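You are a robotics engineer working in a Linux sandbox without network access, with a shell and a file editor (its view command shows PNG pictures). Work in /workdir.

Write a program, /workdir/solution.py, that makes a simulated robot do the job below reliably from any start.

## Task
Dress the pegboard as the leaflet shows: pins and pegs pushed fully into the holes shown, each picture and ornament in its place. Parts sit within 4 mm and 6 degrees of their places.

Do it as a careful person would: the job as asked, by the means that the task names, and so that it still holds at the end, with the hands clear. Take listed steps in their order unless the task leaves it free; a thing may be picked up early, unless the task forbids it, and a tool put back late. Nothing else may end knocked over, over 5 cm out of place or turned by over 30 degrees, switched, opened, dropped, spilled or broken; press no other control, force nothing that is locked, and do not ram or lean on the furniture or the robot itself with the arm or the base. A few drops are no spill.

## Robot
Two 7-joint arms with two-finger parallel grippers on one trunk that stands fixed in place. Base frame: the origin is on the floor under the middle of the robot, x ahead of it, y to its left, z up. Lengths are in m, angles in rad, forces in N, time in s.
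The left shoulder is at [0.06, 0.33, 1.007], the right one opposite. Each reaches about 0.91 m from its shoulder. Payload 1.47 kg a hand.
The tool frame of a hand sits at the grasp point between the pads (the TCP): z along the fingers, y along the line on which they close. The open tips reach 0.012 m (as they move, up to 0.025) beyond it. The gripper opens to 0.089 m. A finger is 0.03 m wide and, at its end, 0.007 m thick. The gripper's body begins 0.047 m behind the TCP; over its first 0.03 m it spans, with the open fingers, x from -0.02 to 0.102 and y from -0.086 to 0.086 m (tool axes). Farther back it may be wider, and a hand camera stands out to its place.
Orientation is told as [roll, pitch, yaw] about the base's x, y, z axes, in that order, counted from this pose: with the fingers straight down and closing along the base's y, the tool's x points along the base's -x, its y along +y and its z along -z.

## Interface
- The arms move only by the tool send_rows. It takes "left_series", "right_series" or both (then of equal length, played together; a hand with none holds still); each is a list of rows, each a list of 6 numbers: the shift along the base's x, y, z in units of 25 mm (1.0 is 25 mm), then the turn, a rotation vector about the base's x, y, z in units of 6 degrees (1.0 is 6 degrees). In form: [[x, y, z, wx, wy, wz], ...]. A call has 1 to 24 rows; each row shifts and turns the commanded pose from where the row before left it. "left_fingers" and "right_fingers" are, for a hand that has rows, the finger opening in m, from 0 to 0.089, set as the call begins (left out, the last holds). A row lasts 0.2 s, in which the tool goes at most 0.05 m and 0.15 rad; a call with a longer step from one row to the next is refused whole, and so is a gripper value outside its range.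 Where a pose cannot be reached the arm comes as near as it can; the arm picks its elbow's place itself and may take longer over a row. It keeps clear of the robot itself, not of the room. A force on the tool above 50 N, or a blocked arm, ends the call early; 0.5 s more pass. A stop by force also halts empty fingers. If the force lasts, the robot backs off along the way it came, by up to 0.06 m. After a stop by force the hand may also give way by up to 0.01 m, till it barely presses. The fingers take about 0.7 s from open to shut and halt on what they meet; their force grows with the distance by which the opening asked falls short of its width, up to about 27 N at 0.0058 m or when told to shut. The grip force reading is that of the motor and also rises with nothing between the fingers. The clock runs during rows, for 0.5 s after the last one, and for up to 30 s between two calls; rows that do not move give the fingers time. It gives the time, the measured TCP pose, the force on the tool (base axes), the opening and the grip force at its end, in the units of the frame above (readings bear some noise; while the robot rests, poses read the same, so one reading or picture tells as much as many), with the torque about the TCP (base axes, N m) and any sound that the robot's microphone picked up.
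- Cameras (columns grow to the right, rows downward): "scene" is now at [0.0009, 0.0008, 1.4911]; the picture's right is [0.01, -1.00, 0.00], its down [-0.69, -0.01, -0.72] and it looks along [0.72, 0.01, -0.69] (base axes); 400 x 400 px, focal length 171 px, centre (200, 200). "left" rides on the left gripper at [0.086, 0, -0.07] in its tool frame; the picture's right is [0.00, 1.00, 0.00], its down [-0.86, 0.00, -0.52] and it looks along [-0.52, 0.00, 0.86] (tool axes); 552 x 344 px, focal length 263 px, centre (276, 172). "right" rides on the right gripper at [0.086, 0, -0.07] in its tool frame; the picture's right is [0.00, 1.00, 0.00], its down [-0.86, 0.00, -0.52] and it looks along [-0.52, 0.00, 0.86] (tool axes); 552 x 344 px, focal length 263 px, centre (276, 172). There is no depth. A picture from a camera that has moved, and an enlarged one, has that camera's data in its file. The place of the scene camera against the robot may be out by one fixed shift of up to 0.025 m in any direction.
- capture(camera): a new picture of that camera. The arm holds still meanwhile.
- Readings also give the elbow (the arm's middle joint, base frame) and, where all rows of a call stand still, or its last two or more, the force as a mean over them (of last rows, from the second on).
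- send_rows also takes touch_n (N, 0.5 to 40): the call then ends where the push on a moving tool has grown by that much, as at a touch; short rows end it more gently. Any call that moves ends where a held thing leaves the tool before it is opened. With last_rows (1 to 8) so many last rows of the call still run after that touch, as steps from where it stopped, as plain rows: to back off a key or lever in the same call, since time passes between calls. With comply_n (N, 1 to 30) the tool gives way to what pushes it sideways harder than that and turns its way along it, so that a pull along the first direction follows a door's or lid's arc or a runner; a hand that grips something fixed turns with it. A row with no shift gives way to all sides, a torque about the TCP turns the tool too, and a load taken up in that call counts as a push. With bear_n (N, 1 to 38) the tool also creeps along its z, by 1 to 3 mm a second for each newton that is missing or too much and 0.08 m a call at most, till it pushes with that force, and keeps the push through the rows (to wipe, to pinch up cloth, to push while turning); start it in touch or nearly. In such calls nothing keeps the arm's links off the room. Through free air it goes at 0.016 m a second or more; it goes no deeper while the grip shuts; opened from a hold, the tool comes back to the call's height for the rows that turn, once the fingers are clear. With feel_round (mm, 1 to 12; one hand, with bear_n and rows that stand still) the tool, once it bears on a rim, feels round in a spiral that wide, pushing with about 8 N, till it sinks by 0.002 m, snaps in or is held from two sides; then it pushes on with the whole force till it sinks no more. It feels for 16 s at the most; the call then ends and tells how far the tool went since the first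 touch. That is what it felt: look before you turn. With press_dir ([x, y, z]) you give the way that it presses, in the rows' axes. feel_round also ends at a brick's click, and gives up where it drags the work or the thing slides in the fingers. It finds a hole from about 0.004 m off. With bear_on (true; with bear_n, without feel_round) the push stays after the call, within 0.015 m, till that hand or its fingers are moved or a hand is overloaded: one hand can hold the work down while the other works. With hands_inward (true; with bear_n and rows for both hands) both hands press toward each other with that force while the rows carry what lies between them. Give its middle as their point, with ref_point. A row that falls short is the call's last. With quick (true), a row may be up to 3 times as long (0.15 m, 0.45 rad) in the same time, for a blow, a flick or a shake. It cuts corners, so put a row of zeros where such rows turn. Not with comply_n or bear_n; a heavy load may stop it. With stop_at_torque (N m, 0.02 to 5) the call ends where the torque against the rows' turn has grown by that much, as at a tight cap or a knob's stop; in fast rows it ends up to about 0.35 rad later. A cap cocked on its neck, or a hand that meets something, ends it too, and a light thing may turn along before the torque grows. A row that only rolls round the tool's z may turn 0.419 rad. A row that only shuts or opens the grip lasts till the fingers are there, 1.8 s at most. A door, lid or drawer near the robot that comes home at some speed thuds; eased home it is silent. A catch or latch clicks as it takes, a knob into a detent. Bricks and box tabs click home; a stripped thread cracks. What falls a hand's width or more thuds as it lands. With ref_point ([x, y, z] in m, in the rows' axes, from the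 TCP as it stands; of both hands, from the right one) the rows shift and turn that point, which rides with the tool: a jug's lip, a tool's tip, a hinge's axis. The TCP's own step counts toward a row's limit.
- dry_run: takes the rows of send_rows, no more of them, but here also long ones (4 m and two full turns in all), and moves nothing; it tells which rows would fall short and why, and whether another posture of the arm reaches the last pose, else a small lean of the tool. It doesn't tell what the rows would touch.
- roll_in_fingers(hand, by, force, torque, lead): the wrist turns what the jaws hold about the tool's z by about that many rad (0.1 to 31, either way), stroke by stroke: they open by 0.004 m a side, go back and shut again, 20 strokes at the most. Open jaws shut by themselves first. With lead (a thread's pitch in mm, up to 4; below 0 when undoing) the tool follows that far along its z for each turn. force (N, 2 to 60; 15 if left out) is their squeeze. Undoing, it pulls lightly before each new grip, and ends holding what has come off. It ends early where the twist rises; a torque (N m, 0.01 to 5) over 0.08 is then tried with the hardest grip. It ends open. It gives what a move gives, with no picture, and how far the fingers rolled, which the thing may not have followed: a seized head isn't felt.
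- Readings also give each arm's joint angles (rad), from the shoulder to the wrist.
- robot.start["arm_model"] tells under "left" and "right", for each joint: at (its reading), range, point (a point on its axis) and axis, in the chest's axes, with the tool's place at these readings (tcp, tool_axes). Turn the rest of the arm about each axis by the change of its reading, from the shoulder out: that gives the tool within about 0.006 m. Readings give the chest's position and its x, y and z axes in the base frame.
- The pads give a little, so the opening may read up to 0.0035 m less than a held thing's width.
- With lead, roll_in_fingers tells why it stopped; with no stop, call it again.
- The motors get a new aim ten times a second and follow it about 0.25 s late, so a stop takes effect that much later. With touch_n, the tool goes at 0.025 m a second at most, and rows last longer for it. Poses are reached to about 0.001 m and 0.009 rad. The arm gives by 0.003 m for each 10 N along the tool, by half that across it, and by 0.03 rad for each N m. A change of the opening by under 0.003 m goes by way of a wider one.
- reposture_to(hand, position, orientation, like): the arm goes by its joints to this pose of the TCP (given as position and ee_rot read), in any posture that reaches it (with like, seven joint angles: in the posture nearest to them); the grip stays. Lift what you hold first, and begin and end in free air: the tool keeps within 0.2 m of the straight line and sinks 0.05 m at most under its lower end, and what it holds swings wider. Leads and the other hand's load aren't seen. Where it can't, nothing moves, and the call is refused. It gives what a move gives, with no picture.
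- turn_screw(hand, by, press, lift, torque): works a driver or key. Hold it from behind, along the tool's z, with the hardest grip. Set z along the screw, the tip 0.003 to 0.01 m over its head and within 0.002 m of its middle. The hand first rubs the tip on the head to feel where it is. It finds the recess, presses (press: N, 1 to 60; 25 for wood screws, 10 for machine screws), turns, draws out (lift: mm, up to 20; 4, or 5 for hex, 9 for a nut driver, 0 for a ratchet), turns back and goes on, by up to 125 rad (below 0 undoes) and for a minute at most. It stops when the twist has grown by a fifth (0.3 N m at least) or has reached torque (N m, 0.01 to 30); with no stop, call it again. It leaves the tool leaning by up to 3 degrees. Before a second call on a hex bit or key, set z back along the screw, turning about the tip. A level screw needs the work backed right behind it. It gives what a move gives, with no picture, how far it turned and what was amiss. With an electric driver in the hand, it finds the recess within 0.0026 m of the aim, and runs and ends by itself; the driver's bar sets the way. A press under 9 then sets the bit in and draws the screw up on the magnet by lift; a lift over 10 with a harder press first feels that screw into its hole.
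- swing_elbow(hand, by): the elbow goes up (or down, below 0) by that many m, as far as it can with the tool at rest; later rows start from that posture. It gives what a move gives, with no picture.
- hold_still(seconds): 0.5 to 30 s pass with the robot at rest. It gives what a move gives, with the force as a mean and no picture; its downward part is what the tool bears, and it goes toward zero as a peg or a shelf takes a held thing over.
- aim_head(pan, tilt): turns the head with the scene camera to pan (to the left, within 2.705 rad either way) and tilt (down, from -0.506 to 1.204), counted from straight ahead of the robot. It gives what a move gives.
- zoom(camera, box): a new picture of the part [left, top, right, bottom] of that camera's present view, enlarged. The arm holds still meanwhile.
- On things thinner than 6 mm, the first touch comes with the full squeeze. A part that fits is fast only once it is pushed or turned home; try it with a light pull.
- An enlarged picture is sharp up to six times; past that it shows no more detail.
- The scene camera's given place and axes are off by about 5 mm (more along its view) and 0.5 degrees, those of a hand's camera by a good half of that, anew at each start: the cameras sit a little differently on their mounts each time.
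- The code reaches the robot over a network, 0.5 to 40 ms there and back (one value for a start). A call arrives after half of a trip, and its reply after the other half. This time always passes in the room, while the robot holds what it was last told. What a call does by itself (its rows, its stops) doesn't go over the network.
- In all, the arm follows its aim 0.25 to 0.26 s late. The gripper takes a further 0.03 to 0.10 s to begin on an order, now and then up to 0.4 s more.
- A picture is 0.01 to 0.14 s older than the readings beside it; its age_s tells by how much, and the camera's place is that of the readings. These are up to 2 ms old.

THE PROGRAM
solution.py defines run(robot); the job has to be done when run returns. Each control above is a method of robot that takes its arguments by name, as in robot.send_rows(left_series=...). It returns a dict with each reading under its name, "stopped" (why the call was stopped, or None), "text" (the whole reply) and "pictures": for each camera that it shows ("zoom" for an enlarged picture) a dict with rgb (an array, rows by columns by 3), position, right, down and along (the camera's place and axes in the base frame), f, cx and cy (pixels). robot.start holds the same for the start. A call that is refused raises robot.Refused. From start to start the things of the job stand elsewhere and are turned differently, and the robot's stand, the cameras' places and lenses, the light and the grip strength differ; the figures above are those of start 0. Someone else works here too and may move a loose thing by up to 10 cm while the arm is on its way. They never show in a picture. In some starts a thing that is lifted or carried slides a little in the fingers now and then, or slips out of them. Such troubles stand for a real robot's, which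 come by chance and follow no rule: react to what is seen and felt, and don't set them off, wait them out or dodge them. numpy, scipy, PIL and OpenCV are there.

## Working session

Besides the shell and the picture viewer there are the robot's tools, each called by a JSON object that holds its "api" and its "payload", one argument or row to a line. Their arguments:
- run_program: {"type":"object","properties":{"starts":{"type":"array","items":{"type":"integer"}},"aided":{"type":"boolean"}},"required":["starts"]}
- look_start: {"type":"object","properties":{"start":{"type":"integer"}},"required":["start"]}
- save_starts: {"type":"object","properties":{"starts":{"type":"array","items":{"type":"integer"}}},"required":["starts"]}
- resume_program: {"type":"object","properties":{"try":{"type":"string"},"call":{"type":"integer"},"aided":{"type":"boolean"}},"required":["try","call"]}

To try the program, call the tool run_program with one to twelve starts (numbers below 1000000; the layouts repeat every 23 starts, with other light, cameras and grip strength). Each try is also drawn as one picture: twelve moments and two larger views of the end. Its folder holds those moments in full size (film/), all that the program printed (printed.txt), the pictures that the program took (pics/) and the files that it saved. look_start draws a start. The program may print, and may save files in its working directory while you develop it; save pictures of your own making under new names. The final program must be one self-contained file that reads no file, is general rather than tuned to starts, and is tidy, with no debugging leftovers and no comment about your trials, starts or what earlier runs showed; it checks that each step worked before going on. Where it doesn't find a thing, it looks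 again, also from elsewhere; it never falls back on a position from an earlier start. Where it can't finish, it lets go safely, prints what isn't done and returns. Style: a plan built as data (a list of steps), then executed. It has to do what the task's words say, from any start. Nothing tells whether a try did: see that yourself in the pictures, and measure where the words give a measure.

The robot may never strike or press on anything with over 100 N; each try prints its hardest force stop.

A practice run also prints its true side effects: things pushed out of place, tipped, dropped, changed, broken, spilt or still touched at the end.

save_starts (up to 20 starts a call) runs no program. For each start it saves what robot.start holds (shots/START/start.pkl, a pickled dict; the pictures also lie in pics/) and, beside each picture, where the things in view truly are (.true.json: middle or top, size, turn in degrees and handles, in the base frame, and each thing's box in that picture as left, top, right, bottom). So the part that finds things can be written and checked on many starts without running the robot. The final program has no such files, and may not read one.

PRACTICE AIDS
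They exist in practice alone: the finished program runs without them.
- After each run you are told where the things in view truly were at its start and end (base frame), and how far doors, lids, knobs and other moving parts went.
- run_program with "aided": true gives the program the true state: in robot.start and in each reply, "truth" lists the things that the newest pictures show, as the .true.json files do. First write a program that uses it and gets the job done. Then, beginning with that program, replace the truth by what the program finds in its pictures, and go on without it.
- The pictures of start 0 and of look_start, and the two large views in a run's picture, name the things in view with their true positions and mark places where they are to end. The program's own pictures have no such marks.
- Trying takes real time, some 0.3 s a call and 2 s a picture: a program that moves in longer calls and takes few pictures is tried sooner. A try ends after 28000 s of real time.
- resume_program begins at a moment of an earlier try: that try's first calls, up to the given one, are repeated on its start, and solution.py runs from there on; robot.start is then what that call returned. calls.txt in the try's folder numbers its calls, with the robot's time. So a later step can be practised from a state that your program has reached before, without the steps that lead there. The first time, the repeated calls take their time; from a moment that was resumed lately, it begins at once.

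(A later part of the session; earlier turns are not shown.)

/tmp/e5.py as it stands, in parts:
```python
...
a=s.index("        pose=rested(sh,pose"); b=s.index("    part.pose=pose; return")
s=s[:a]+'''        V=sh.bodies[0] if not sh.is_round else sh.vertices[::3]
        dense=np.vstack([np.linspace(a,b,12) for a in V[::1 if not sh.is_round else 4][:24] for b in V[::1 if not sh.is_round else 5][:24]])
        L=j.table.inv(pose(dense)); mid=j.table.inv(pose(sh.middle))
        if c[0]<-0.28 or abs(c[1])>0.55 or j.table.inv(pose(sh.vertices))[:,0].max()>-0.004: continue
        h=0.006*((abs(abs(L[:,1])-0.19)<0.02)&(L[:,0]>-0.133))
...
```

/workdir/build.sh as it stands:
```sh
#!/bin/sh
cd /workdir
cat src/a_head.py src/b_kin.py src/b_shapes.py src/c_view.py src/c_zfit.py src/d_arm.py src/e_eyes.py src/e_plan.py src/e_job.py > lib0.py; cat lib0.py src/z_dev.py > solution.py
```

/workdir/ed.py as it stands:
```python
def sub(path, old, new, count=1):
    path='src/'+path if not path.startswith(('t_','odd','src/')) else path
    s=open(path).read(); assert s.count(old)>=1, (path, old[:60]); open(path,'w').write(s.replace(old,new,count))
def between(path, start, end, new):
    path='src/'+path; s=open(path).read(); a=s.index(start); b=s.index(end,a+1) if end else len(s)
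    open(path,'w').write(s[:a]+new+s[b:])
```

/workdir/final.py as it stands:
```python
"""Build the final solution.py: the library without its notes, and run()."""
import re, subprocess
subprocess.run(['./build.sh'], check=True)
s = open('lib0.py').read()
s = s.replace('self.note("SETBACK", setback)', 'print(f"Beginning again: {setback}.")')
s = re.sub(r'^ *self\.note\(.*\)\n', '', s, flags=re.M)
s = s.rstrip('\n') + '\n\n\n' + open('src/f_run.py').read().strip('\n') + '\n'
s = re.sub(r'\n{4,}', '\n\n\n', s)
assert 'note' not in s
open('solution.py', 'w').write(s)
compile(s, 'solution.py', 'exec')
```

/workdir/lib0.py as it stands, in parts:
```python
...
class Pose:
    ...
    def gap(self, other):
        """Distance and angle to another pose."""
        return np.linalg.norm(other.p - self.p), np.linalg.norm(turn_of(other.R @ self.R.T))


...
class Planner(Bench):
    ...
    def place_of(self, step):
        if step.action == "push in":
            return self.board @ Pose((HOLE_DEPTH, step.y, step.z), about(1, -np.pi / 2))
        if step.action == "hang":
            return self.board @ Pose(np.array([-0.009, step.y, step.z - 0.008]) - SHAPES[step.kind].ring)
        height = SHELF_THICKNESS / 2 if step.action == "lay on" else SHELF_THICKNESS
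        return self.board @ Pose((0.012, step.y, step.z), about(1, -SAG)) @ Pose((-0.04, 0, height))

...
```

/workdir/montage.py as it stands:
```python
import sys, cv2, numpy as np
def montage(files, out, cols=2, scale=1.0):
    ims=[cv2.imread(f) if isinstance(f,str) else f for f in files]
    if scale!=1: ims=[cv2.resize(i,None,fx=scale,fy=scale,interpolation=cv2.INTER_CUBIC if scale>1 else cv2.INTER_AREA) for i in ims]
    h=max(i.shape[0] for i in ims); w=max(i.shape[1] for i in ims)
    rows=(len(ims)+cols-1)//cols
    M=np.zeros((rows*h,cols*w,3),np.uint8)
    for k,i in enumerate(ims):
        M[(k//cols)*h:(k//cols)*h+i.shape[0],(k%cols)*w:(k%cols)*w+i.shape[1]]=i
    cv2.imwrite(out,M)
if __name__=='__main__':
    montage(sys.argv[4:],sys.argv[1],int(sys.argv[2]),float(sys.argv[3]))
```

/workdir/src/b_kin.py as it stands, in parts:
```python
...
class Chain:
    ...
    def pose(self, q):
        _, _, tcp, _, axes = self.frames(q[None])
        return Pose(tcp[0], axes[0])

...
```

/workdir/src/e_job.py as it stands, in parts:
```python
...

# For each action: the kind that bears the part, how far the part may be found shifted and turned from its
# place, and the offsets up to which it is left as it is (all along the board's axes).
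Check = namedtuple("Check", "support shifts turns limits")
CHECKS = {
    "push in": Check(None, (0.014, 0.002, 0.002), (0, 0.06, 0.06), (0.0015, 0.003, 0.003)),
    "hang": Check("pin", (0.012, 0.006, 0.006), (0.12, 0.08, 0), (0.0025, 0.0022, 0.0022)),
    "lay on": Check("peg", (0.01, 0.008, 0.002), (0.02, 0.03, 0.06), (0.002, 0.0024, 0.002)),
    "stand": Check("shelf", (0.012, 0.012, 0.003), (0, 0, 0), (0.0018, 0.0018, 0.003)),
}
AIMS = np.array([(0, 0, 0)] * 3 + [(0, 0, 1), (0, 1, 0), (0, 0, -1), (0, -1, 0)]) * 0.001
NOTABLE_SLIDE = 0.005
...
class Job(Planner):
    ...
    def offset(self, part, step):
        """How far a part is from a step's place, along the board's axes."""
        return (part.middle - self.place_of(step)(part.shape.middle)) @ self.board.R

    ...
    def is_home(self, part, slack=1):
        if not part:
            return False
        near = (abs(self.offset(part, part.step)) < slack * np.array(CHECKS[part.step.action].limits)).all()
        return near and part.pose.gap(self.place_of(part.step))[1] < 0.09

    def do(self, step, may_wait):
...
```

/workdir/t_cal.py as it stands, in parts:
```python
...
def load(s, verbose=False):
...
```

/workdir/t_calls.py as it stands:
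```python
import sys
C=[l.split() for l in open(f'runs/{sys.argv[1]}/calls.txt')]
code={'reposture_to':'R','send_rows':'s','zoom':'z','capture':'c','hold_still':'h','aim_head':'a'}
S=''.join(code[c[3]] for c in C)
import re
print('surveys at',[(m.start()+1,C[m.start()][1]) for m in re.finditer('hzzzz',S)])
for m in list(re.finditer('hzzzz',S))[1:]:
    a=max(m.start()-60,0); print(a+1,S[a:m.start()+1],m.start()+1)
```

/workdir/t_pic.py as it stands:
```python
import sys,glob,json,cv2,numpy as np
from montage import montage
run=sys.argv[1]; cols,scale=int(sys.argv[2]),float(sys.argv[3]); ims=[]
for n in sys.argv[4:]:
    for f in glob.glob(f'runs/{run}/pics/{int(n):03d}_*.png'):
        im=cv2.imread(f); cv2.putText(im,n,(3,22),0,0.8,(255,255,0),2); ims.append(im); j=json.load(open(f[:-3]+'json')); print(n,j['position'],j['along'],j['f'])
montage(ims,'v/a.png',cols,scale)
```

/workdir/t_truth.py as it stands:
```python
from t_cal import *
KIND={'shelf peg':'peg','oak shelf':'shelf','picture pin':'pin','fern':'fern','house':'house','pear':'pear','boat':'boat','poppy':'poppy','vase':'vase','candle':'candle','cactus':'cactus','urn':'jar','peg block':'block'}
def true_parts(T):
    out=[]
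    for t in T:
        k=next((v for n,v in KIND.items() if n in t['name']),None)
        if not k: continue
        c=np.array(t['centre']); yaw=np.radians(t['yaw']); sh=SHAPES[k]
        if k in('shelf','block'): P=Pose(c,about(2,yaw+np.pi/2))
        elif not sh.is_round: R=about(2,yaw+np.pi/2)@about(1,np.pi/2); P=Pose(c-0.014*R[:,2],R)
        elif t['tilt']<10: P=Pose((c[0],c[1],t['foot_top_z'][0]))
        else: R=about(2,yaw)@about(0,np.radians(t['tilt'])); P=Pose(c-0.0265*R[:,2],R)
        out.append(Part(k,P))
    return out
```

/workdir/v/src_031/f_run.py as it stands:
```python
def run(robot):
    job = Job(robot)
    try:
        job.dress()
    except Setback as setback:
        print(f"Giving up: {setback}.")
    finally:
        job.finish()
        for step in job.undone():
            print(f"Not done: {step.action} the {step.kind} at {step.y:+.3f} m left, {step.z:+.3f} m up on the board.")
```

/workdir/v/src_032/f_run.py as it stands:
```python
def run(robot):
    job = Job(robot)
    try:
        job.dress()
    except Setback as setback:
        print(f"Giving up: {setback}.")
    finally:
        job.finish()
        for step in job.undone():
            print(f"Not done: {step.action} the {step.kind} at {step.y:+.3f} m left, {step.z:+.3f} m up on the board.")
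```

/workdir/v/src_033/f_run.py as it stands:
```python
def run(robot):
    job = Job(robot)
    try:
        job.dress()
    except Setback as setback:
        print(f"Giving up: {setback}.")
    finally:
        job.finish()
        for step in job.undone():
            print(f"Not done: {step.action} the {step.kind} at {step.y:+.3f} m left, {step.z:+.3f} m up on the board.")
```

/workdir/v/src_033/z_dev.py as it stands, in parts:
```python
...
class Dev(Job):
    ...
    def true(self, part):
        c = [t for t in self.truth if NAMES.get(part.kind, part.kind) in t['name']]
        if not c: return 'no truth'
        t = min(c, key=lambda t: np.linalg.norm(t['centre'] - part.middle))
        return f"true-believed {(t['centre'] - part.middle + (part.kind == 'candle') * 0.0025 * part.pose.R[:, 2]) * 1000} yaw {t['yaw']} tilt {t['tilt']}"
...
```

```bash
cd /workdir && export OMP_NUM_THREADS=1 && cat > /tmp/e4.py <<'E'
from ed import *
J='src/e_job.py'
between(J,'# For each action: the kind','AIMS =','''# For each action: the kind that bears the part, how far the part may be found shifted and turned from its
# place, and the offsets and the angle up to which it is left as it is (all by the board's axes).
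Check = namedtuple("Check", "support shifts turns limits angle")
CHECKS = {
    "push in": Check(None, (0.014, 0.002, 0.002), (0, 0.06, 0.06), (0.0015, 0.003, 0.003), 0.09),
    "hang": Check("pin", (0.012, 0.006, 0.006), (0.12, 0.08, 0.12), (0.0025, 0.0022, 0.0022), 0.078),
    "lay on": Check("peg", (0.01, 0.008, 0.002), (0.02, 0.03, 0.06), (0.002, 0.0024, 0.002), 0.09),
    "stand": Check("shelf", (0.012, 0.012, 0.003), (0, 0, 0), (0.0018, 0.0018, 0.003), 0.09),
}
''')
sub(J,'''        near = (abs(self.offset(part, part.step)) < slack * np.array(CHECKS[part.step.action].limits)).all()
        return near and part.pose.gap(self.place_of(part.step))[1] < 0.09
''','''        check = CHECKS[part.step.action]
        near = (abs(self.offset(part, part.step)) < slack * np.array(check.limits)).all()
        return near and part.pose.gap(self.place_of(part.step))[1] < check.angle
''')
E
python /tmp/e4.py && sed -n 1,18p src/e_job.py; ls shots shots/6 shots/6/pics 2>/dev/null | head -50; ls runs | grep "start6$\|start29$"; python - <<'E'
import json,glob
seen={}
for f in glob.glob('/workdir/shots/6/pics/*.true.json'):
    d=json.load(open(f)); d=d if isinstance(d,list) else next(v for v in d.values() if isinstance(v,list))
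    for t in d: seen[t['name'],str(t.get('centre'))]=1
for k in seen: print(k)
E
```

```text
shots:
0
1
10
11
2
3
4
5
6
7
8
9

shots/6:
pics
start.pkl

shots/6/pics:
000_left.json
000_left.png
000_left.true.json
000_right.json
000_right.png
000_right.true.json
000_scene.json
000_scene.png
000_scene.true.json
004_start6
012_start6
013_start6
014_start6
('black shelf peg', '[0.622, -0.282, 0.794]')
('black shelf peg', '[0.622, -0.33, 0.794]')
('black shelf peg', '[0.621, -0.378, 0.794]')
('black shelf peg', '[0.62, -0.426, 0.794]')
('little oak shelf', '[0.583, -0.092, 0.749]')
('little oak shelf', '[0.731, -0.072, 0.749]')
('brass picture pin', '[0.652, 0.087, 0.766]')
('black-framed fern miniature', '[0.612, 0.326, 0.748]')
('brass picture pin', '[0.646, -0.171, 0.766]')
('gold-framed house miniature', '[0.601, 0.137, 0.748]')
('brass picture pin', '[0.518, -0.194, 0.766]')
('white-framed pear miniature', '[0.593, 0.067, 0.748]')
('brass picture pin', '[0.535, -0.463, 0.766]')
('red-framed boat miniature', '[0.696, 0.464, 0.748]')
('brass picture pin', '[0.732, -0.397, 0.766]')
('green-framed poppy miniature', '[0.596, 0.231, 0.748]')Traceback (most recent call last):
  File "/tmp/e4.py", line 3, in <module>
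    between(J,'# For each action: the kind','AIMS =','''# For each action: the kind that bears the part, how far the part may be found shifted and turned from its
    ~~~~~~~^^^^^^^^^^^^^^^^^^^^^^^^^^^^^^^^^^^^^^^^^^^^^^^^^^^^^^^^^^^^^^^^^^^^^^^^^^^^^^^^^^^^^^^^^^^^^^^^^^^^^^^^^^^^^^^^^^^^^^^^^^^^^^^^^^^^^^^^^^^^^^^^^^^^^^^
    # place, and the offsets and the angle up to which it is left as it is (all by the board's axes).
    ^^^^^^^^^^^^^^^^^^^^^^^^^^^^^^^^^^^^^^^^^^^^^^^^^^^^^^^^^^^^^^^^^^^^^^^^^^^^^^^^^^^^^^^^^^^^^^^^^
    ...<6 lines>...
    }
    ^
    ''')
    ^^^^
  File "/workdir/ed.py", line 5, in between
    path='src/'+path; s=open(path).read(); a=s.index(start); b=s.index(end,a+1) if end else len(s)
                        ~~~~^^^^^^
FileNotFoundError: [Errno 2] No such file or directory: 'src/src/e_job.py'
```

{"api": "look_start", "payload": {
  "start": 6
}}

```text
clock: 0.0
left_position: [0.4589, 0.0602, 1.2214]
left_ee_rot: [0.0, 0.0, 0.0]
left_wrist_force: [-0.5, -0.7, -0.4]
left_moment: [-0.01, 0.02, -0.02]
left_grip_width: 0.0889
left_gripper_force: 0.1
left_joint angles: [0.335, 0.194, 0.33, 1.058, -0.066, 1.899, -2.505]
left_elbow: [0.157, 0.2778, 1.286]
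right_position: [0.2993, -0.2524, 1.184]
right_ee_rot: [0.0, 0.0, 0.0]
right_wrist_force: [-1.3, 0.6, 0.7]
right_moment: [-0.01, 0.02, 0.04]
right_grip_width: 0.0884
right_gripper_force: 0.1
right_joint angles: [1.119, -0.764, -0.394, 1.962, -0.283, 1.892, -2.407]
right_elbow: [0.0065, -0.4896, 1.2538]
chest position: [0.0, 0.0, 1.0068]
chest axes: [[1.0, 0.0, 0.0], [0.0, 1.0, 0.0], [0.0, 0.0, 1.0]]
head pan, tilt: [-0.08, 0.763]
pictures: runs/035_start6/pics/000_scene.png, runs/035_start6/pics/000_right.png, runs/035_start6/pics/000_left.png
```

```bash
cd /workdir && sed -i "s|J='src/e_job.py'|J='e_job.py'|" /tmp/e4.py && cat ed.py && python /tmp/e4.py && sed -n 1,16p src/e_job.py; grep -n "def legs" src/*.py; ls runs/012_start6 runs/014_start6; cat runs/014_start6/printed.txt | head -20; ls runs/014_start6/pics | grep png | head -30
```

```text
def sub(path, old, new, count=1):
    path='src/'+path if not path.startswith(('t_','odd','src/')) else path
    s=open(path).read(); assert s.count(old)>=1, (path, old[:60]); open(path,'w').write(s.replace(old,new,count))
def between(path, start, end, new):
    path='src/'+path; s=open(path).read(); a=s.index(start); b=s.index(end,a+1) if end else len(s)
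    open(path,'w').write(s[:a]+new+s[b:])
# ---------------------------------------------------------------------------------------------- doing the steps

# For each action: the kind that bears the part, how far the part may be found shifted and turned from its
# place, and the offsets and the angle up to which it is left as it is (all by the board's axes).
Check = namedtuple("Check", "support shifts turns limits angle")
CHECKS = {
    "push in": Check(None, (0.014, 0.002, 0.002), (0, 0.06, 0.06), (0.0015, 0.003, 0.003), 0.09),
    "hang": Check("pin", (0.012, 0.006, 0.006), (0.12, 0.08, 0.12), (0.0025, 0.0022, 0.0022), 0.078),
    "lay on": Check("peg", (0.01, 0.008, 0.002), (0.02, 0.03, 0.06), (0.002, 0.0024, 0.002), 0.09),
    "stand": Check("shelf", (0.012, 0.012, 0.003), (0, 0, 0), (0.0018, 0.0018, 0.003), 0.09),
}
AIMS = np.array([(0, 0, 0)] * 3 + [(0, 0, 1), (0, 1, 0), (0, 0, -1), (0, -1, 0)]) * 0.001
NOTABLE_SLIDE = 0.005
SEEN, PLAIN = 0.4, 0.55  # shares of a part's outline that lie on edges


src/b_kin.py:112:    def legs(self, start, goal):
runs/012_start6:
calls.txt
film
film.png
log.pkl
pics
printed.txt
solution.py

runs/014_start6:
calls.txt
film
film.png
log.pkl
pics
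printed.txt
solution.py
[]
[]
[('little potted cactus', [0.863, 0.047, 0.77])]
[('little potted cactus', [0.863, 0.047, 0.77])]
000_left.png
000_right.png
000_scene.png
006_left.png
010_left.png
015_right.png
020_right.png
```

View /workdir/runs/035_start6/pics/000_scene.png

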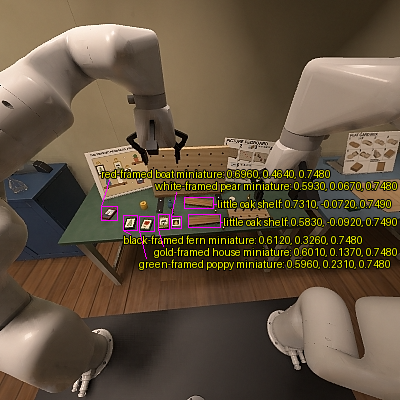

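```bash
cd /workdir && export OMP_NUM_THREADS=1 && ./build.sh && grep -a -B4 -A6 "met something" runs/027_start15/notes.txt | sed 's/  */ /g' | cut -c1-150; python t_calls.py 033_start117; python t_calls.py 033_start118
```

```text
[324 540s] held 64.6
[328 544s] placed pear [-0.6 -1.1 -0.8] share 0.58 no truth
[328 544s] PLAN house 0.065 0.0 | left cost 0.0+0.4 open 76 z[ 0. -0. -1.] x[ 1. -0. 0.]
[334 554s] pick house [-0.3 -0.4 0. ] share 0.64 no truth
[338 560s] SETBACK the hand met something on its way to the house
[378 635s] SEEK house 0.62 z [ 1. -0.1 0. ] no truth
[378 635s] SURVEY missing {}
[378 635s] PLAN fern 0.195 0.0 | left cost 0.0+0.4 open 76 z[ 0. -0. -1.] x[ 1. -0. 0.]
[383 652s] pick fern [ 0.7 -0.2 0. ] share 0.67 no truth
[391 664s] width 58.1 58.0
[394 670s] fit fern 0.195 0.0 | left cost 0.0+0.8 open 76 z[1. 0. 0.] x[-0. -0. 1.]
surveys at [(36, '59.6'), (216, '388.1'), (314, '568.0'), (428, '752.2'), (580, '1018.7')]
156 sssRRRsRzzssssszzsszzRsRRRscRRRzsRRRssssssssssRRRRzzssssRRRRh 216
254 szzssssssssssRRRRsRzzssssszzsszzRsRRscssssssssRRRRzzssssRRRRh 314
368 RRsRzzssssszzssszzRsRscssssssssRRsRzzssssszzsszzRsRRscsssssRh 428
520 sRscsssssssRRsRzzssssszzsszzRRRRRzzRsRRscssssssssRRzzssssRRRh 580
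surveys at [(38, '56.7'), (424, '652.0')]
364 ssszzsszzRsRRscssssssssRRRRsRzzzzsRRRRRRRzzzzRRRRzzzzssssRRRh 424
```

```bash
cd /workdir && export OMP_NUM_THREADS=1 && python t_log.py 027_start15 330 380; sed -n 333,342p runs/027_start15/calls.txt; sed -n 420,428p runs/033_start117/calls.txt; grep -a "^\[33[5-9]" runs/027_start15/notes.txt; python t_log.py 027_start15 3 0.8 334 345 346 349 352 373 374
```

```text
334l 343s 344s 345s 346s 350l 353l 358r 361r 368l 369r 377l 378r
333 553.8 s send_rows
334 553.9 s capture
335 555.6 s send_rows
336 556.8 s send_rows
337 557.9 s send_rows
338 560.1 s send_rows
339 561.8 s send_rows
340 563.1 s reposture_to
341 565.5 s reposture_to
342 566.5 s hold_still
420 740.2 s send_rows
421 740.2 s capture
422 742.0 s send_rows
423 743.2 s send_rows
424 744.3 s send_rows
425 746.6 s send_rows
426 748.3 s send_rows
427 751.2 s reposture_to
428 752.2 s hold_still
[338 560s] SETBACK the hand met something on its way to the house
```

View /workdir/v/a.png

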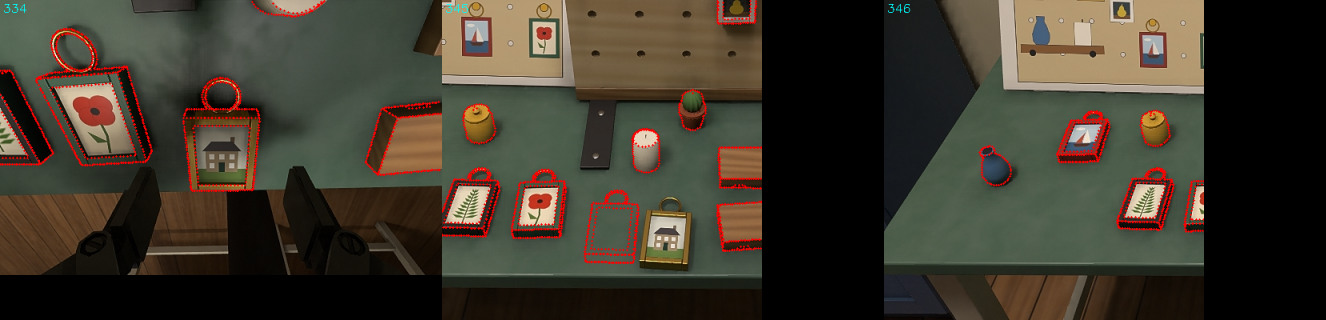

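```bash
cd /workdir && python final.py && awk 'length>120 {print FILENAME": "FNR": "length}' solution.py; cp solution.py v/final_036.py; cp -r src v/src_036
```

```text
(no output)
```

{"api": "run_program", "payload": {
  "starts": [121,122,123,124,125,126]
}}

```text
start 121: the program ran to its end; ended at 2241 s after 1396 calls; force stops 0; side effects: none; picture: runs/036_start121/film.png
truly, at the start (base frame, m): black shelf peg middle [0.622, -0.282, 0.794], turned -91.0 degrees; black shelf peg middle [0.622, -0.33, 0.794], turned -91.0 degrees; black shelf peg middle [0.621, -0.378, 0.794], turned -91.0 degrees; black shelf peg middle [0.62, -0.426, 0.794], turned -91.0 degrees; little oak shelf middle [0.583, -0.092, 0.749], turned -87.0 degrees; little oak shelf middle [0.731, -0.072, 0.749], turned 76.0 degrees; brass picture pin middle [0.652, 0.087, 0.766], turned 57.0 degrees; black-framed fern miniature middle [0.612, 0.326, 0.748], turned -91.0 degrees; brass picture pin middle [0.646, -0.171, 0.766], turned -99.0 degrees; gold-framed house miniature middle [0.601, 0.137, 0.748], turned -90.0 degrees; brass picture pin middle [0.518, -0.194, 0.766], turned 98.0 degrees; white-framed pear miniature middle [0.593, 0.067, 0.748], turned -90.0 degrees; brass picture pin middle [0.535, -0.463, 0.766], turned 28.0 degrees; red-framed boat miniature middle [0.696, 0.464, 0.748], turned -109.0 degrees; brass picture pin middle [0.732, -0.397, 0.766], turned -127.0 degrees; green-framed poppy miniature middle [0.596, 0.231, 0.748], turned -99.0 degrees
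truly, at the end (base frame, m): black shelf peg middle [0.785, -0.085, 0.974], turned 94.0 degrees; black shelf peg middle [0.785, 0.175, 0.834], turned 91.0 degrees; black shelf peg middle [0.785, -0.215, 0.974], turned 103.0 degrees; little oak shelf middle [0.776, 0.11, 0.842], turned 90.0 degrees; little oak shelf middle [0.777, -0.15, 0.982], turned 90.0 degrees; black-framed fern miniature middle [0.796, 0.175, 1.0], turned -90.0 degrees; gold-framed house miniature middle [0.797, 0.046, 1.0], turned -90.0 degrees; white-framed pear miniature middle [0.797, -0.019, 0.943], turned -90.0 degrees; red-framed boat miniature middle [0.797, -0.086, 0.86], turned -90.0 degrees; green-framed poppy miniature middle [0.797, -0.216, 0.86], turned -90.0 degrees; little blue vase middle [0.775, 0.155, 0.881], turned 78.0 degrees; little cream candle middle [0.776, 0.066, 0.876], turned 103.0 degrees; little yellow urn middle [0.775, -0.194, 1.017], turned -148.0 degrees
truly, parts that move: flat card box lid flap turns from 90 (shut) to 0 (open) degrees: 0 at the start, 0 to 0 on the way, 0 at the end
Beginning again: the hand met something on its way to the pear.
Not done: stand the cactus at -0.085 m left, -0.070 m up on the board.

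start 122: the program ran to its end; ended at 1657 s after 1163 calls; force stops 0; side effects: none; picture: runs/036_start122/film.png
truly, at the start (base frame, m): black shelf peg middle [0.609, -0.319, 0.794], turned -90.0 degrees; black shelf peg middle [0.609, -0.367, 0.794], turned -90.0 degrees; black shelf peg middle [0.609, -0.415, 0.794], turned -90.0 degrees; black shelf peg middle [0.609, -0.463, 0.794], turned -90.0 degrees; little oak shelf middle [0.588, -0.131, 0.749], turned -93.0 degrees; little oak shelf middle [0.669, -0.132, 0.749], turned -89.0 degrees; brass picture pin middle [0.65, -0.465, 0.766], turned -89.0 degrees; black-framed fern miniature middle [0.579, 0.261, 0.748], turned -95.0 degrees; brass picture pin middle [0.582, -0.514, 0.767], turned -36.0 degrees; gold-framed house miniature middle [0.594, 0.079, 0.748], turned -91.0 degrees; brass picture pin middle [0.518, -0.375, 0.766], turned 127.0 degrees; white-framed pear miniature middle [0.596, 0.003, 0.748], turned -90.0 degrees; brass picture pin middle [0.728, -0.471, 0.766], turned -59.0 degrees; red-framed boat miniature middle [0.652, 0.355, 0.748], turned -96.0 degrees; brass picture pin middle [0.584, -0.258, 0.766], turned -96.0 degrees; green-framed poppy miniature middle [0.706, 0.233, 0.748], turned -94.0 degrees
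truly, at the end (base frame, m): black shelf peg middle [0.785, -0.135, 0.974], turned 92.0 degrees; black shelf peg middle [0.785, 0.125, 0.834], turned 103.0 degrees; little oak shelf middle [0.777, 0.059, 0.842], turned -90.0 degrees; little oak shelf middle [0.777, -0.201, 0.982], turned -90.0 degrees; black-framed fern miniature middle [0.797, 0.126, 1.0], turned -90.0 degrees; gold-framed house miniature middle [0.797, -0.006, 1.0], turned -90.0 degrees; white-framed pear miniature middle [0.796, -0.071, 0.943], turned -90.0 degrees; brass picture pin middle [0.8, -0.005, 1.044], turned 90.0 degrees; red-framed boat miniature middle [0.796, -0.133, 0.86], turned -90.0 degrees; brass picture pin middle [0.8, -0.07, 0.974], turned 102.0 degrees; green-framed poppy miniature middle [0.797, -0.265, 0.86], turned -90.0 degrees; little blue vase middle [0.776, 0.105, 0.881], turned -47.0 degrees; little cream candle middle [0.776, 0.015, 0.876], turned -55.0 degrees; little potted cactus middle [0.774, -0.157, 1.021], turned 20.0 degrees; little yellow urn middle [0.776, -0.245, 1.017], turned 17.0 degrees
Beginning again: the right arm falls short of a pose.

start 123: the program ran to its end; ended at 3150 s after 2116 calls; force stops 0; side effects: pb vase broken; picture: runs/036_start123/film.png
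truly, at the start (base frame, m): black shelf peg middle [0.627, -0.29, 0.794], turned -88.0 degrees; black shelf peg middle [0.629, -0.338, 0.794], turned -88.0 degrees; black shelf peg middle [0.631, -0.386, 0.794], turned -88.0 degrees; black shelf peg middle [0.632, -0.434, 0.794], turned -88.0 degrees; little oak shelf middle [0.578, -0.14, 0.749], turned -90.0 degrees; little oak shelf middle [0.689, -0.12, 0.749], turned -90.0 degrees; brass picture pin middle [0.637, -0.555, 0.766], turned 32.0 degrees; black-framed fern miniature middle [0.644, 0.258, 0.748], turned -82.0 degrees; brass picture pin middle [0.753, -0.169, 0.766], turned 26.0 degrees; gold-framed house miniature middle [0.587, 0.08, 0.748], turned -91.0 degrees; brass picture pin middle [0.756, -0.42, 0.766], turned -148.0 degrees; white-framed pear miniature middle [0.579, -0.004, 0.748], turned -86.0 degrees; brass picture pin middle [0.513, -0.186, 0.766], turned 99.0 degrees; red-framed boat miniature middle [0.587, 0.356, 0.748], turned -78.0 degrees; brass picture pin middle [0.601, -0.524, 0.766], turned 148.0 degrees; green-framed poppy miniature middle [0.596, 0.173, 0.748], turned -92.0 degrees
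truly, at the end (base frame, m): black shelf peg middle [0.785, 0.125, 0.834], turned 90.0 degrees; black shelf peg middle [0.784, -0.265, 0.974], turned -94.0 degrees; black shelf peg middle [0.784, -0.134, 0.974], turned -87.0 degrees; little oak shelf middle [0.777, -0.199, 0.982], turned 90.0 degrees; little oak shelf middle [0.777, 0.059, 0.842], turned 90.0 degrees; brass picture pin middle [0.8, -0.135, 0.904], turned -89.0 degrees; black-framed fern miniature middle [0.795, 0.126, 1.0], turned -91.0 degrees; gold-framed house miniature middle [0.796, -0.006, 1.0], turned -90.0 degrees; white-framed pear miniature middle [0.796, -0.071, 0.943], turned -90.0 degrees; red-framed boat miniature middle [0.797, -0.134, 0.86], turned -90.0 degrees; green-framed poppy miniature middle [0.796, -0.266, 0.86], turned -90.0 degrees; little blue vase middle [-0.534, 10.769, -59.983], turned 144.0 degrees; little cream candle middle [0.773, 0.014, 0.875], turned 8.0 degrees; little potted cactus middle [0.775, -0.155, 1.021], turned 174.0 degrees; little yellow urn middle [0.775, -0.245, 1.017], turned 130.0 degrees
Beginning again: the fern slipped out of the fingers.
Beginning again: the peg does not go into its place.
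Beginning again: the cactus is not where it was.
Beginning again: the shelf is not in its place.
Beginning again: the shelf is not in its place.
Beginning again: the vase is not in its place.
Beginning again: the candle is not in its place.
Not done: stand the vase at +0.175 m left, -0.210 m up on the board.

start 124: the program ran to its end; ended at 1445 s after 1013 calls; force stops 0; side effects: none; picture: runs/036_start124/film.png
truly, at the start (base frame, m): black shelf peg middle [0.601, -0.036, 0.794], turned -95.0 degrees; black shelf peg middle [0.597, -0.084, 0.794], turned -95.0 degrees; black shelf peg middle [0.593, -0.132, 0.794], turned -95.0 degrees; black shelf peg middle [0.589, -0.179, 0.794], turned -95.0 degrees; little oak shelf middle [0.539, 0.145, 0.749], turned 89.0 degrees; little oak shelf middle [0.767, 0.173, 0.749], turned -86.0 degrees; brass picture pin middle [0.625, 0.079, 0.766], turned -139.0 degrees; black-framed fern miniature middle [0.593, 0.568, 0.748], turned -85.0 degrees; brass picture pin middle [0.598, 0.188, 0.766], turned -138.0 degrees; gold-framed house miniature middle [0.578, 0.381, 0.748], turned -85.0 degrees; brass picture pin middle [0.648, 0.14, 0.766], turned 61.0 degrees; white-framed pear miniature middle [0.607, 0.286, 0.748], turned -85.0 degrees; brass picture pin middle [0.6, -0.259, 0.766], turned -176.0 degrees; red-framed boat miniature middle [0.579, 0.694, 0.748], turned -81.0 degrees; brass picture pin middle [0.713, -0.14, 0.766], turned 5.0 degrees; green-framed poppy miniature middle [0.64, 0.481, 0.748], turned -85.0 degrees
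truly, at the end (base frame, m): black shelf peg middle [0.785, 0.035, 0.974], turned -7.0 degrees; black shelf peg middle [0.785, 0.164, 0.974], turned -101.0 degrees; little oak shelf middle [0.776, 0.36, 0.842], turned 90.0 degrees; little oak shelf middle [0.776, 0.1, 0.982], turned -90.0 degrees; black-framed fern miniature middle [0.796, 0.425, 1.0], turned -90.0 degrees; gold-framed house miniature middle [0.796, 0.295, 1.0], turned -90.0 degrees; white-framed pear miniature middle [0.796, 0.229, 0.943], turned -90.0 degrees; red-framed boat miniature middle [0.797, 0.164, 0.86], turned -90.0 degrees; green-framed poppy miniature middle [0.797, 0.034, 0.86], turned -90.0 degrees; little blue vase middle [0.775, 0.405, 0.881], turned 90.0 degrees; little cream candle middle [0.775, 0.315, 0.876], turned -72.0 degrees; little potted cactus middle [0.775, 0.145, 1.021], turned 117.0 degrees; little yellow urn middle [0.774, 0.055, 1.017], turned -153.0 degrees

start 125: the program ran to its end; ended at 1585 s after 1077 calls; force stops 0; side effects: none; picture: runs/036_start125/film.png
truly, at the start (base frame, m): black shelf peg middle [0.607, -0.238, 0.794], turned -89.0 degrees; black shelf peg middle [0.608, -0.286, 0.794], turned -89.0 degrees; black shelf peg middle [0.609, -0.334, 0.794], turned -89.0 degrees; black shelf peg middle [0.61, -0.382, 0.794], turned -89.0 degrees; little oak shelf middle [0.577, -0.077, 0.749], turned -89.0 degrees; little oak shelf middle [0.683, -0.035, 0.749], turned -93.0 degrees; brass picture pin middle [0.729, -0.165, 0.772], turned 121.0 degrees; black-framed fern miniature middle [0.619, 0.361, 0.748], turned -92.0 degrees; brass picture pin middle [0.671, -0.242, 0.766], turned 7.0 degrees; gold-framed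 house miniature middle [0.584, 0.18, 0.748], turned -86.0 degrees; brass picture pin middle [0.713, -0.312, 0.766], turned -20.0 degrees; white-framed pear miniature middle [0.577, 0.089, 0.748], turned -119.0 degrees; brass picture pin middle [0.659, -0.184, 0.766], turned -51.0 degrees; red-framed boat miniature middle [0.69, 0.468, 0.748], turned -89.0 degrees; brass picture pin middle [0.515, -0.432, 0.766], turned 127.0 degrees; green-framed poppy miniature middle [0.601, 0.285, 0.748], turned -89.0 degrees
truly, at the end (base frame, m): black shelf peg middle [0.785, -0.166, 0.974], turned 91.0 degrees; black shelf peg middle [0.785, -0.036, 0.974], turned 92.0 degrees; little oak shelf middle [0.777, 0.16, 0.842], turned 90.0 degrees; little oak shelf middle [0.776, -0.1, 0.982], turned -90.0 degrees; black-framed fern miniature middle [0.797, 0.225, 1.0], turned -90.0 degrees; gold-framed house miniature middle [0.796, 0.096, 1.0], turned -90.0 degrees; white-framed pear miniature middle [0.797, 0.031, 0.943], turned -90.0 degrees; brass picture pin middle [0.8, -0.035, 0.904], turned 91.0 degrees; red-framed boat miniature middle [0.796, -0.034, 0.86], turned -90.0 degrees; green-framed poppy miniature middle [0.797, -0.166, 0.86], turned -90.0 degrees; little blue vase middle [0.774, 0.204, 0.881], turned 79.0 degrees; little cream candle middle [0.775, 0.115, 0.876], turned -7.0 degrees; little potted cactus middle [0.775, -0.056, 1.021], turned -23.0 degrees; little yellow urn middle [0.776, -0.145, 1.017], turned 97.0 degrees
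Beginning again: the fingers did not close on the boat.

start 126: the program ran to its end; ended at 1417 s after 1008 calls; force stops 0; side effects: none; picture: runs/036_start126/film.png
truly, at the start (base frame, m): black shelf peg middle [0.633, -0.196, 0.794], turned -92.0 degrees; black shelf peg middle [0.631, -0.244, 0.794], turned -92.0 degrees; black shelf peg middle [0.629, -0.292, 0.794], turned -92.0 degrees; black shelf peg middle [0.627, -0.34, 0.794], turned -92.0 degrees; little oak shelf middle [0.578, -0.04, 0.749], turned -90.0 degrees; little oak shelf middle [0.668, -0.04, 0.749], turned -90.0 degrees; brass picture pin middle [0.528, -0.261, 0.766], turned 118.0 degrees; black-framed fern miniature middle [0.633, 0.359, 0.748], turned -102.0 degrees; brass picture pin middle [0.658, -0.433, 0.766], turned -30.0 degrees; gold-framed house miniature middle [0.6, 0.183, 0.748], turned -79.0 degrees; brass picture pin middle [0.735, -0.098, 0.748], turned 4.0 degrees; white-framed pear miniature middle [0.578, 0.099, 0.748], turned -89.0 degrees; brass picture pin middle [0.526, -0.03, 0.766], turned -141.0 degrees; red-framed boat miniature middle [0.616, 0.46, 0.748], turned -69.0 degrees; brass picture pin middle [0.526, -0.3, 0.766], turned 111.0 degrees; green-framed poppy miniature middle [0.601, 0.275, 0.748], turned -90.0 degrees
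truly, at the end (base frame, m): black shelf peg middle [0.785, -0.036, 0.974], turned 94.0 degrees; black shelf peg middle [0.785, 0.225, 0.834], turned 78.0 degrees; black shelf peg middle [0.785, -0.165, 0.974], turned -103.0 degrees; little oak shelf middle [0.777, 0.161, 0.842], turned -90.0 degrees; little oak shelf middle [0.776, -0.1, 0.982], turned -90.0 degrees; black-framed fern miniature middle [0.796, 0.226, 1.0], turned -90.0 degrees; gold-framed house miniature middle [0.796, 0.096, 1.0], turned -90.0 degrees; white-framed pear miniature middle [0.796, 0.03, 0.943], turned -90.0 degrees; red-framed boat miniature middle [0.796, -0.035, 0.86], turned -90.0 degrees; green-framed poppy miniature middle [0.796, -0.166, 0.86], turned -90.0 degrees; little blue vase middle [0.775, 0.205, 0.881], turned 154.0 degrees; little cream candle middle [0.775, 0.115, 0.876], turned -135.0 degrees; little potted cactus middle [0.775, -0.054, 1.021], turned 14.0 degrees; little yellow urn middle [0.775, -0.145, 1.017], turned 57.0 degrees
Beginning again: the peg slipped out of the fingers.
Beginning again: the peg slipped out of the fingers.
```

```bash
cd /workdir && python t_calls.py 036_start123; ls runs/036_start123/film runs/036_start123/pics | grep png | tr '\n' ' ' | tail -c 900
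```

```text
surveys at [(44, '67.1'), (316, '446.3'), (465, '712.9'), (641, '977.4'), (985, '1452.1'), (1032, '1541.0'), (1198, '1800.0'), (1339, '1985.4'), (1428, '2141.8'), (1484, '2234.0'), (1541, '2337.3'), (1686, '2572.2'), (1868, '2866.6'), (1951, '2953.1'), (2015, '3035.0')]
256 sRzzssszzsszzRsRRscsssssssssRRsRzzsssszzsszzRsRRscsssssssssRh 316
405 ssssRRsRRzzssssszzsszzRRRRRRRzzRsRRscsssssssssRRzzzzssssRRRRh 465
581 ssssssRszzzzsssssssRszzzzsssssssRszzsssssssRRRRRRzzssssRRRRRh 641
925 sRRzzsssszzsszzRRRsRRscsssssssssRRRRsRRzzsssszzsszzRRsRRscRRh 985
972 sszzRRsRRscRRhzzzzsRhcRRhcRsRhcRhcRRRRzzRRRRRzzRRRRRzzRRzzRRh 1032
1138 ssssssRRsRRzzsssszzsszzRRRRRRzzRsRRscsssssssssRRRRzzssssRRRRh 1198
1279 zzRRRRRRzzzzzzzzzzzzzzzzzzRRRRRRRzzRRRRRRRRzzRRRRRRzzRRzzRRRh 1339
1368 RRRRzzRsRRRhcRRsRRRhcRRRRRhcRRRRRRRzzRRRRRzzRRRRRRzzRRRzzRRRh 1428
1424 zRRRhzzzzsRhcRRhcRsRhcRRhcRsRRhcRRsRRhcRRRhcRRRRRzzRRRRzzRRRh 1484
1481 RRRhzzzzsRhcRRhcRsRhcRhcRsRRhcRRsRRhcRRRRhcRRRRRzzRRRRRRzzRRh 1541
1626 ssssRzzzzssszzRsRzzzzssssszzsszzRRRRRRzzRRRRzzRsRRRscsssssRRh 1686
1808 RRsRRscssssssssssRssRRszzssssssssssRRRRRRsRRzzsssszzsszzRRRRh 1868
1891 RRRzzzzzzzzzzzzzzzzzzzzRRRRRRzzzzzzzzzzzzzzzzzzRRRRRRRzzRRRRh 1951
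1955 zsRhcRRhcRsRhcRRhcRsRRRsssssssssRzzssszzRsRzzssssszzsszzRRRRh 2015
_zoom.png 645_zoom.png 655_zoom.png 656_zoom.png 657_zoom.png 658_zoom.png 669_zoom.png 670_zoom.png 684_zoom.png 685_zoom.png 696_zoom.png 697_zoom.png 698_zoom.png 699_zoom.png 704_left.png 708_left.png 713_right.png 717_right.png 723_left.png 739_zoom.png 740_zoom.png 746_zoom.png 747_zoom.png 751_zoom.png 752_zoom.png 760_right.png 778_zoom.png 779_zoom.png 786_zoom.png 787_zoom.png 790_zoom.png 791_zoom.png 798_right.png 813_zoom.png 814_zoom.png 819_zoom.png 820_zoom.png 823_zoom.png 824_zoom.png 832_right.png 847_zoom.png 848_zoom.png 854_zoom.png 855_zoom.png 858_zoom.png 859_zoom.png 865_left.png 883_zoom.png 884_zoom.png 899_zoom.png 900_zoom.png 906_zoom.png 907_zoom.png 910_zoom.png 911_zoom.png 920_right.png 938_zoom.png 939_zoom.png 957_zoom.png 958_zoom.png 965_zoom.png 966_zoom.png 969_zoom.png 970_zoom.png 976_left.png 991_zoom.png 992_zoom.png 997_zoom.png 998_zoom.png 
```

View /workdir/runs/036_start123/film.png

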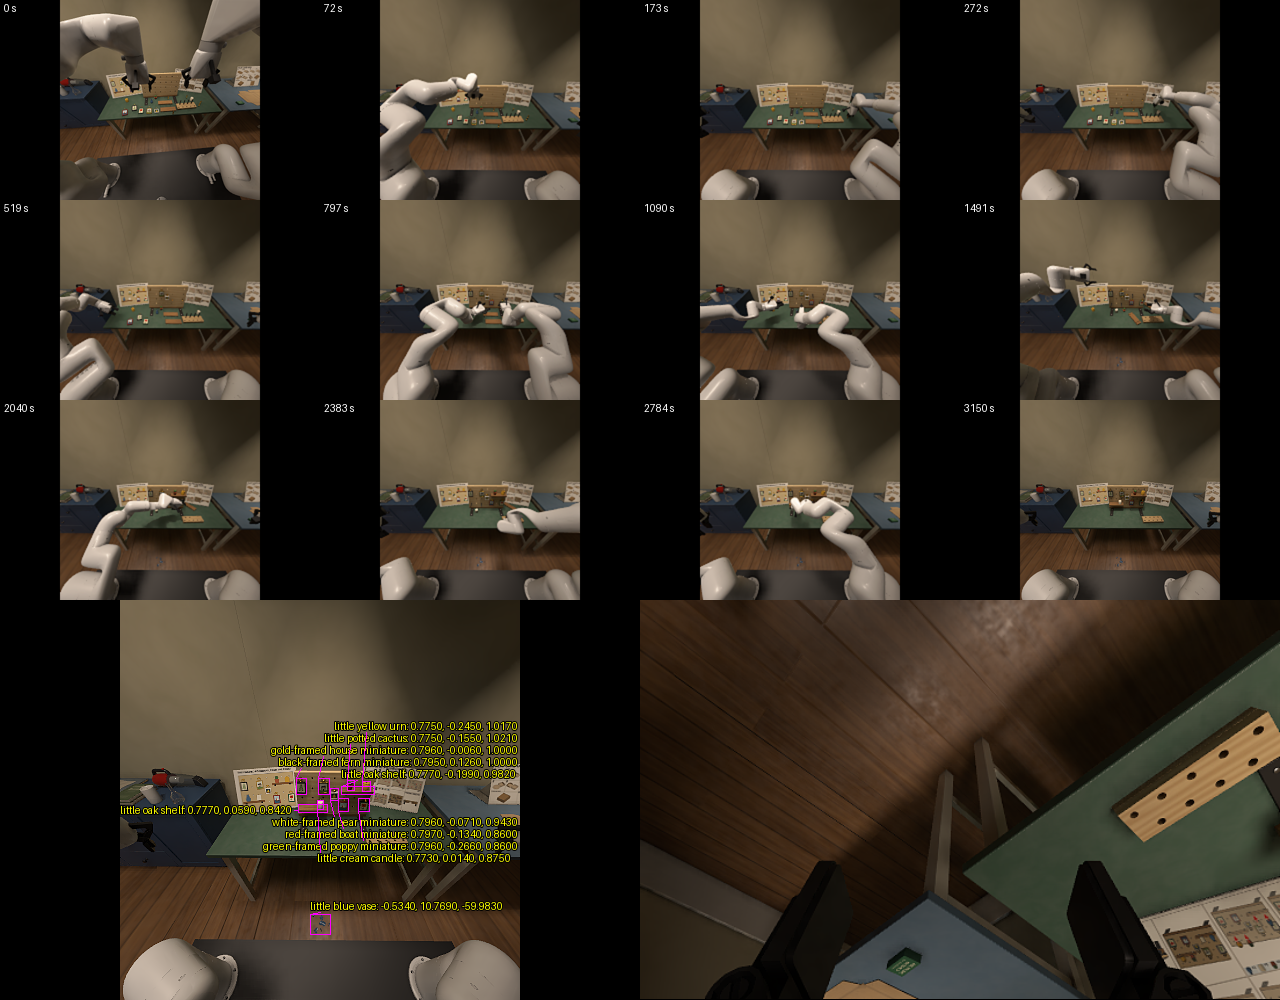

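```bash
cd /workdir && ls runs/036_start123/pics | grep png | sort -n | tail -32 | tr '\n' ' '; python - <<'E'
import glob,cv2,os
from montage import montage
ims=[]
for f in sorted(glob.glob('runs/036_start123/film/*.png'))[6:11]:
    i=cv2.imread(f)[150:270,230:450]; i=cv2.resize(i,None,fx=2.5,fy=2.5,interpolation=cv2.INTER_CUBIC); cv2.putText(i,os.path.basename(f),(3,22),0,0.7,(255,255,0),2); ims.append(i)
fs=sorted(glob.glob('runs/036_start123/pics/*.png'),key=lambda f:int(os.path.basename(f).split('_')[0]))[-11:]
for f in fs:
    i=cv2.imread(f); i=cv2.resize(i,(480,300)); cv2.putText(i,os.path.basename(f),(3,22),0,0.7,(255,255,0),2); ims.append(i)
montage(ims,'v/a.png',4,0.7)
E
```

```text
2133_zoom.png 2134_zoom.png 2135_zoom.png 2136_zoom.png 2137_zoom.png 2138_zoom.png 2139_zoom.png 2140_zoom.png 2147_zoom.png 2148_zoom.png 2149_zoom.png 2150_zoom.png 2151_zoom.png 2152_zoom.png 2153_zoom.png 2154_zoom.png 2155_zoom.png 2156_zoom.png 2157_zoom.png 2158_zoom.png 2159_zoom.png 2160_zoom.png 2161_zoom.png 2163_zoom.png 2164_zoom.png 2165_zoom.png 2172_zoom.png 2173_zoom.png 2180_zoom.png 2181_zoom.png 2189_zoom.png 2190_zoom.png 
```

View /workdir/v/a.png

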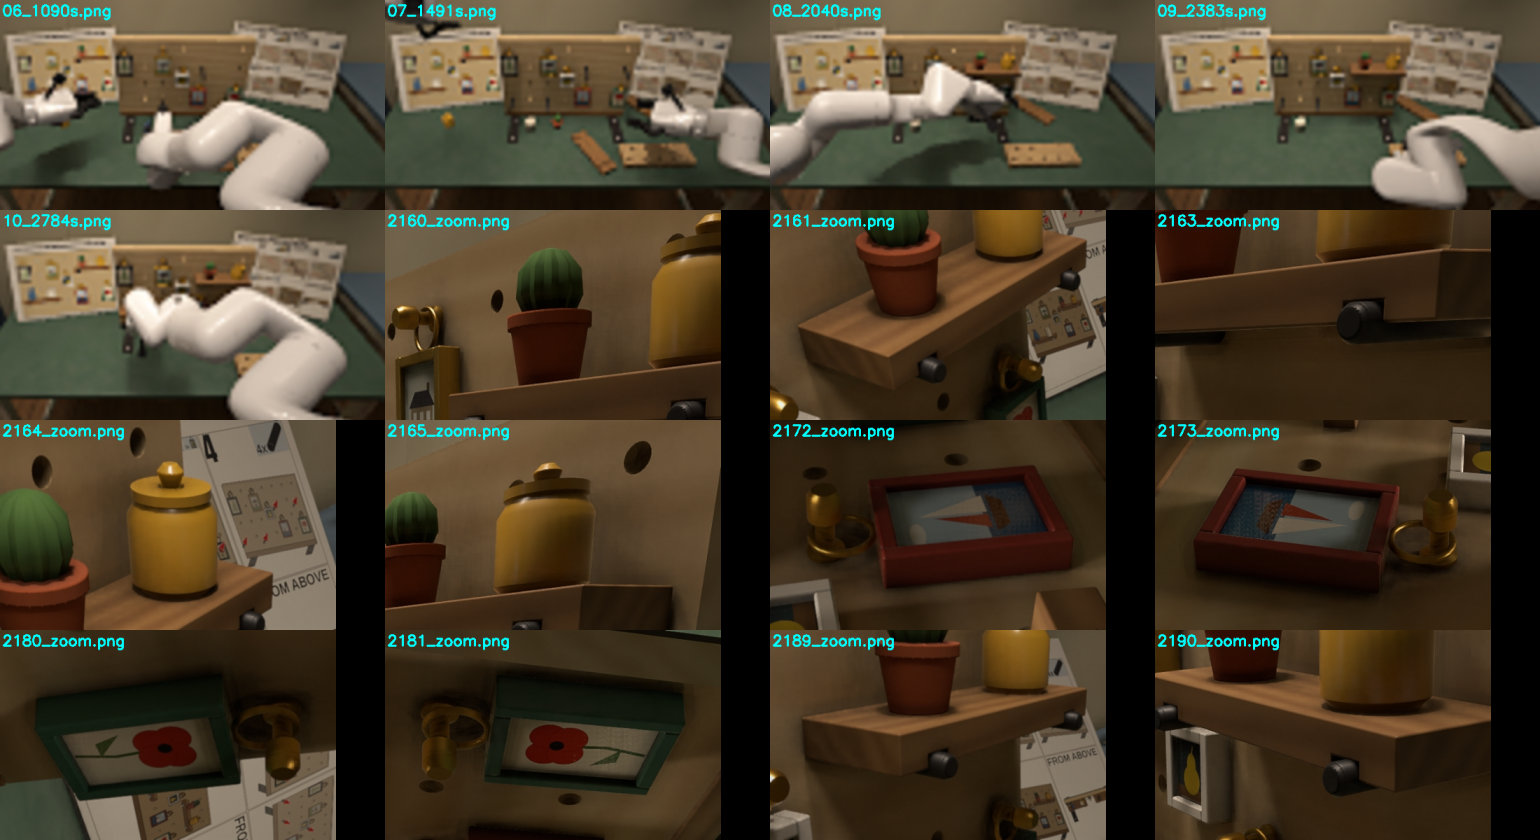

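```bash
cd /workdir && sed -n 950,986p runs/036_start123/calls.txt | awk '{printf "%s %s %s(%.1f) | ", $1,$2,substr($4,1,4),$2-p; p=$2}'; echo; ls runs/036_start123/pics | grep png | sort -n | awk -F_ '$1>980 && $1<1085' | tr '\n' ' '; echo; sed -n 1,1000p runs/036_start123/calls.txt | grep -c "zoom\|capture"; ls runs/036_start123/pics | grep png | sort -n | awk -F_ '$1<1085' | wc -l
```

```text
950 1403.1 send(1403.1) | 951 1405.9 send(2.8) | 952 1407.1 send(1.2) | 953 1408.2 send(1.1) | 954 1409.3 send(1.1) | 955 1411.2 send(1.9) | 956 1413.1 send(1.9) | 957 1416.1 repo(3.0) | 958 1417.9 repo(1.8) | 959 1419.8 repo(1.9) | 960 1420.8 repo(1.0) | 961 1422.0 send(1.2) | 962 1424.0 repo(2.0) | 963 1426.3 repo(2.3) | 964 1426.3 zoom(0.0) | 965 1426.3 zoom(0.0) | 966 1428.2 send(1.9) | 967 1429.3 send(1.1) | 968 1430.4 send(1.1) | 969 1432.5 send(2.1) | 970 1432.5 zoom(0.0) | 971 1432.5 zoom(0.0) | 972 1434.7 send(2.2) | 973 1436.7 send(2.0) | 974 1436.7 zoom(0.0) | 975 1436.7 zoom(0.0) | 976 1440.3 repo(3.6) | 977 1442.1 repo(1.8) | 978 1443.8 send(1.7) | 979 1445.2 repo(1.4) | 980 1446.4 repo(1.2) | 981 1447.5 send(1.1) | 982 1447.5 capt(0.0) | 983 1449.4 repo(1.9) | 984 1451.1 repo(1.7) | 985 1452.1 hold(1.0) | 986 1452.1 zoom(0.0) | 
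991_zoom.png 992_zoom.png 997_zoom.png 998_zoom.png 1001_zoom.png 1002_zoom.png 1010_right.png 1028_zoom.png 1029_zoom.png 1034_zoom.png 1035_zoom.png 1038_zoom.png 1039_zoom.png 1046_right.png 1050_zoom.png 1051_zoom.png 1052_zoom.png 1053_zoom.png 1057_left.png 1061_left.png 1066_right.png 1069_right.png 1074_zoom.png 1075_zoom.png 1082_zoom.png 1083_zoom.png 
225
234
```

```bash
cd /workdir && python t_pic.py 036_start123 4 0.55 1002 1010 1028 1029 1038 1039 1046 1051 1052 1057 1061 1066
```

```text
1002 [0.6049, -0.1662, 1.0112] [0.4309, 0.7752, -0.4618] 1318.4
1010 [0.6473, -0.4985, 0.9233] [0.3753, 0.1552, -0.9138] 263.4
1028 [0.6046, 0.286, 1.0091] [0.4289, -0.775, -0.4642] 1254.7
1029 [0.7306, 0.0149, 1.027] [0.4467, -0.0038, -0.8947] 550.8
1038 [0.6048, 0.286, 1.009] [0.4289, -0.775, -0.4642] 1375.7
1039 [0.699, 0.013, 1.0295] [0.4661, 0.002, -0.8847] 815.7
1046 [0.6765, -0.0054, 0.896] [0.6268, 0.0018, -0.7791] 263.4
1051 [0.0074, 0.0002, 1.5031] [0.7956, 0.0011, -0.6058] 895.4
1052 [0.0074, 0.0002, 1.5031] [0.7956, 0.0011, -0.6058] 928.9
1057 [0.7055, 0.0705, 1.1147] [-0.2235, -0.0022, -0.9747] 263.4
1061 [0.7053, 0.3501, 1.1157] [-0.2201, 0.0016, -0.9755] 263.4
1066 [0.7049, -0.2114, 1.1147] [-0.2232, -0.0005, -0.9747] 263.4
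```

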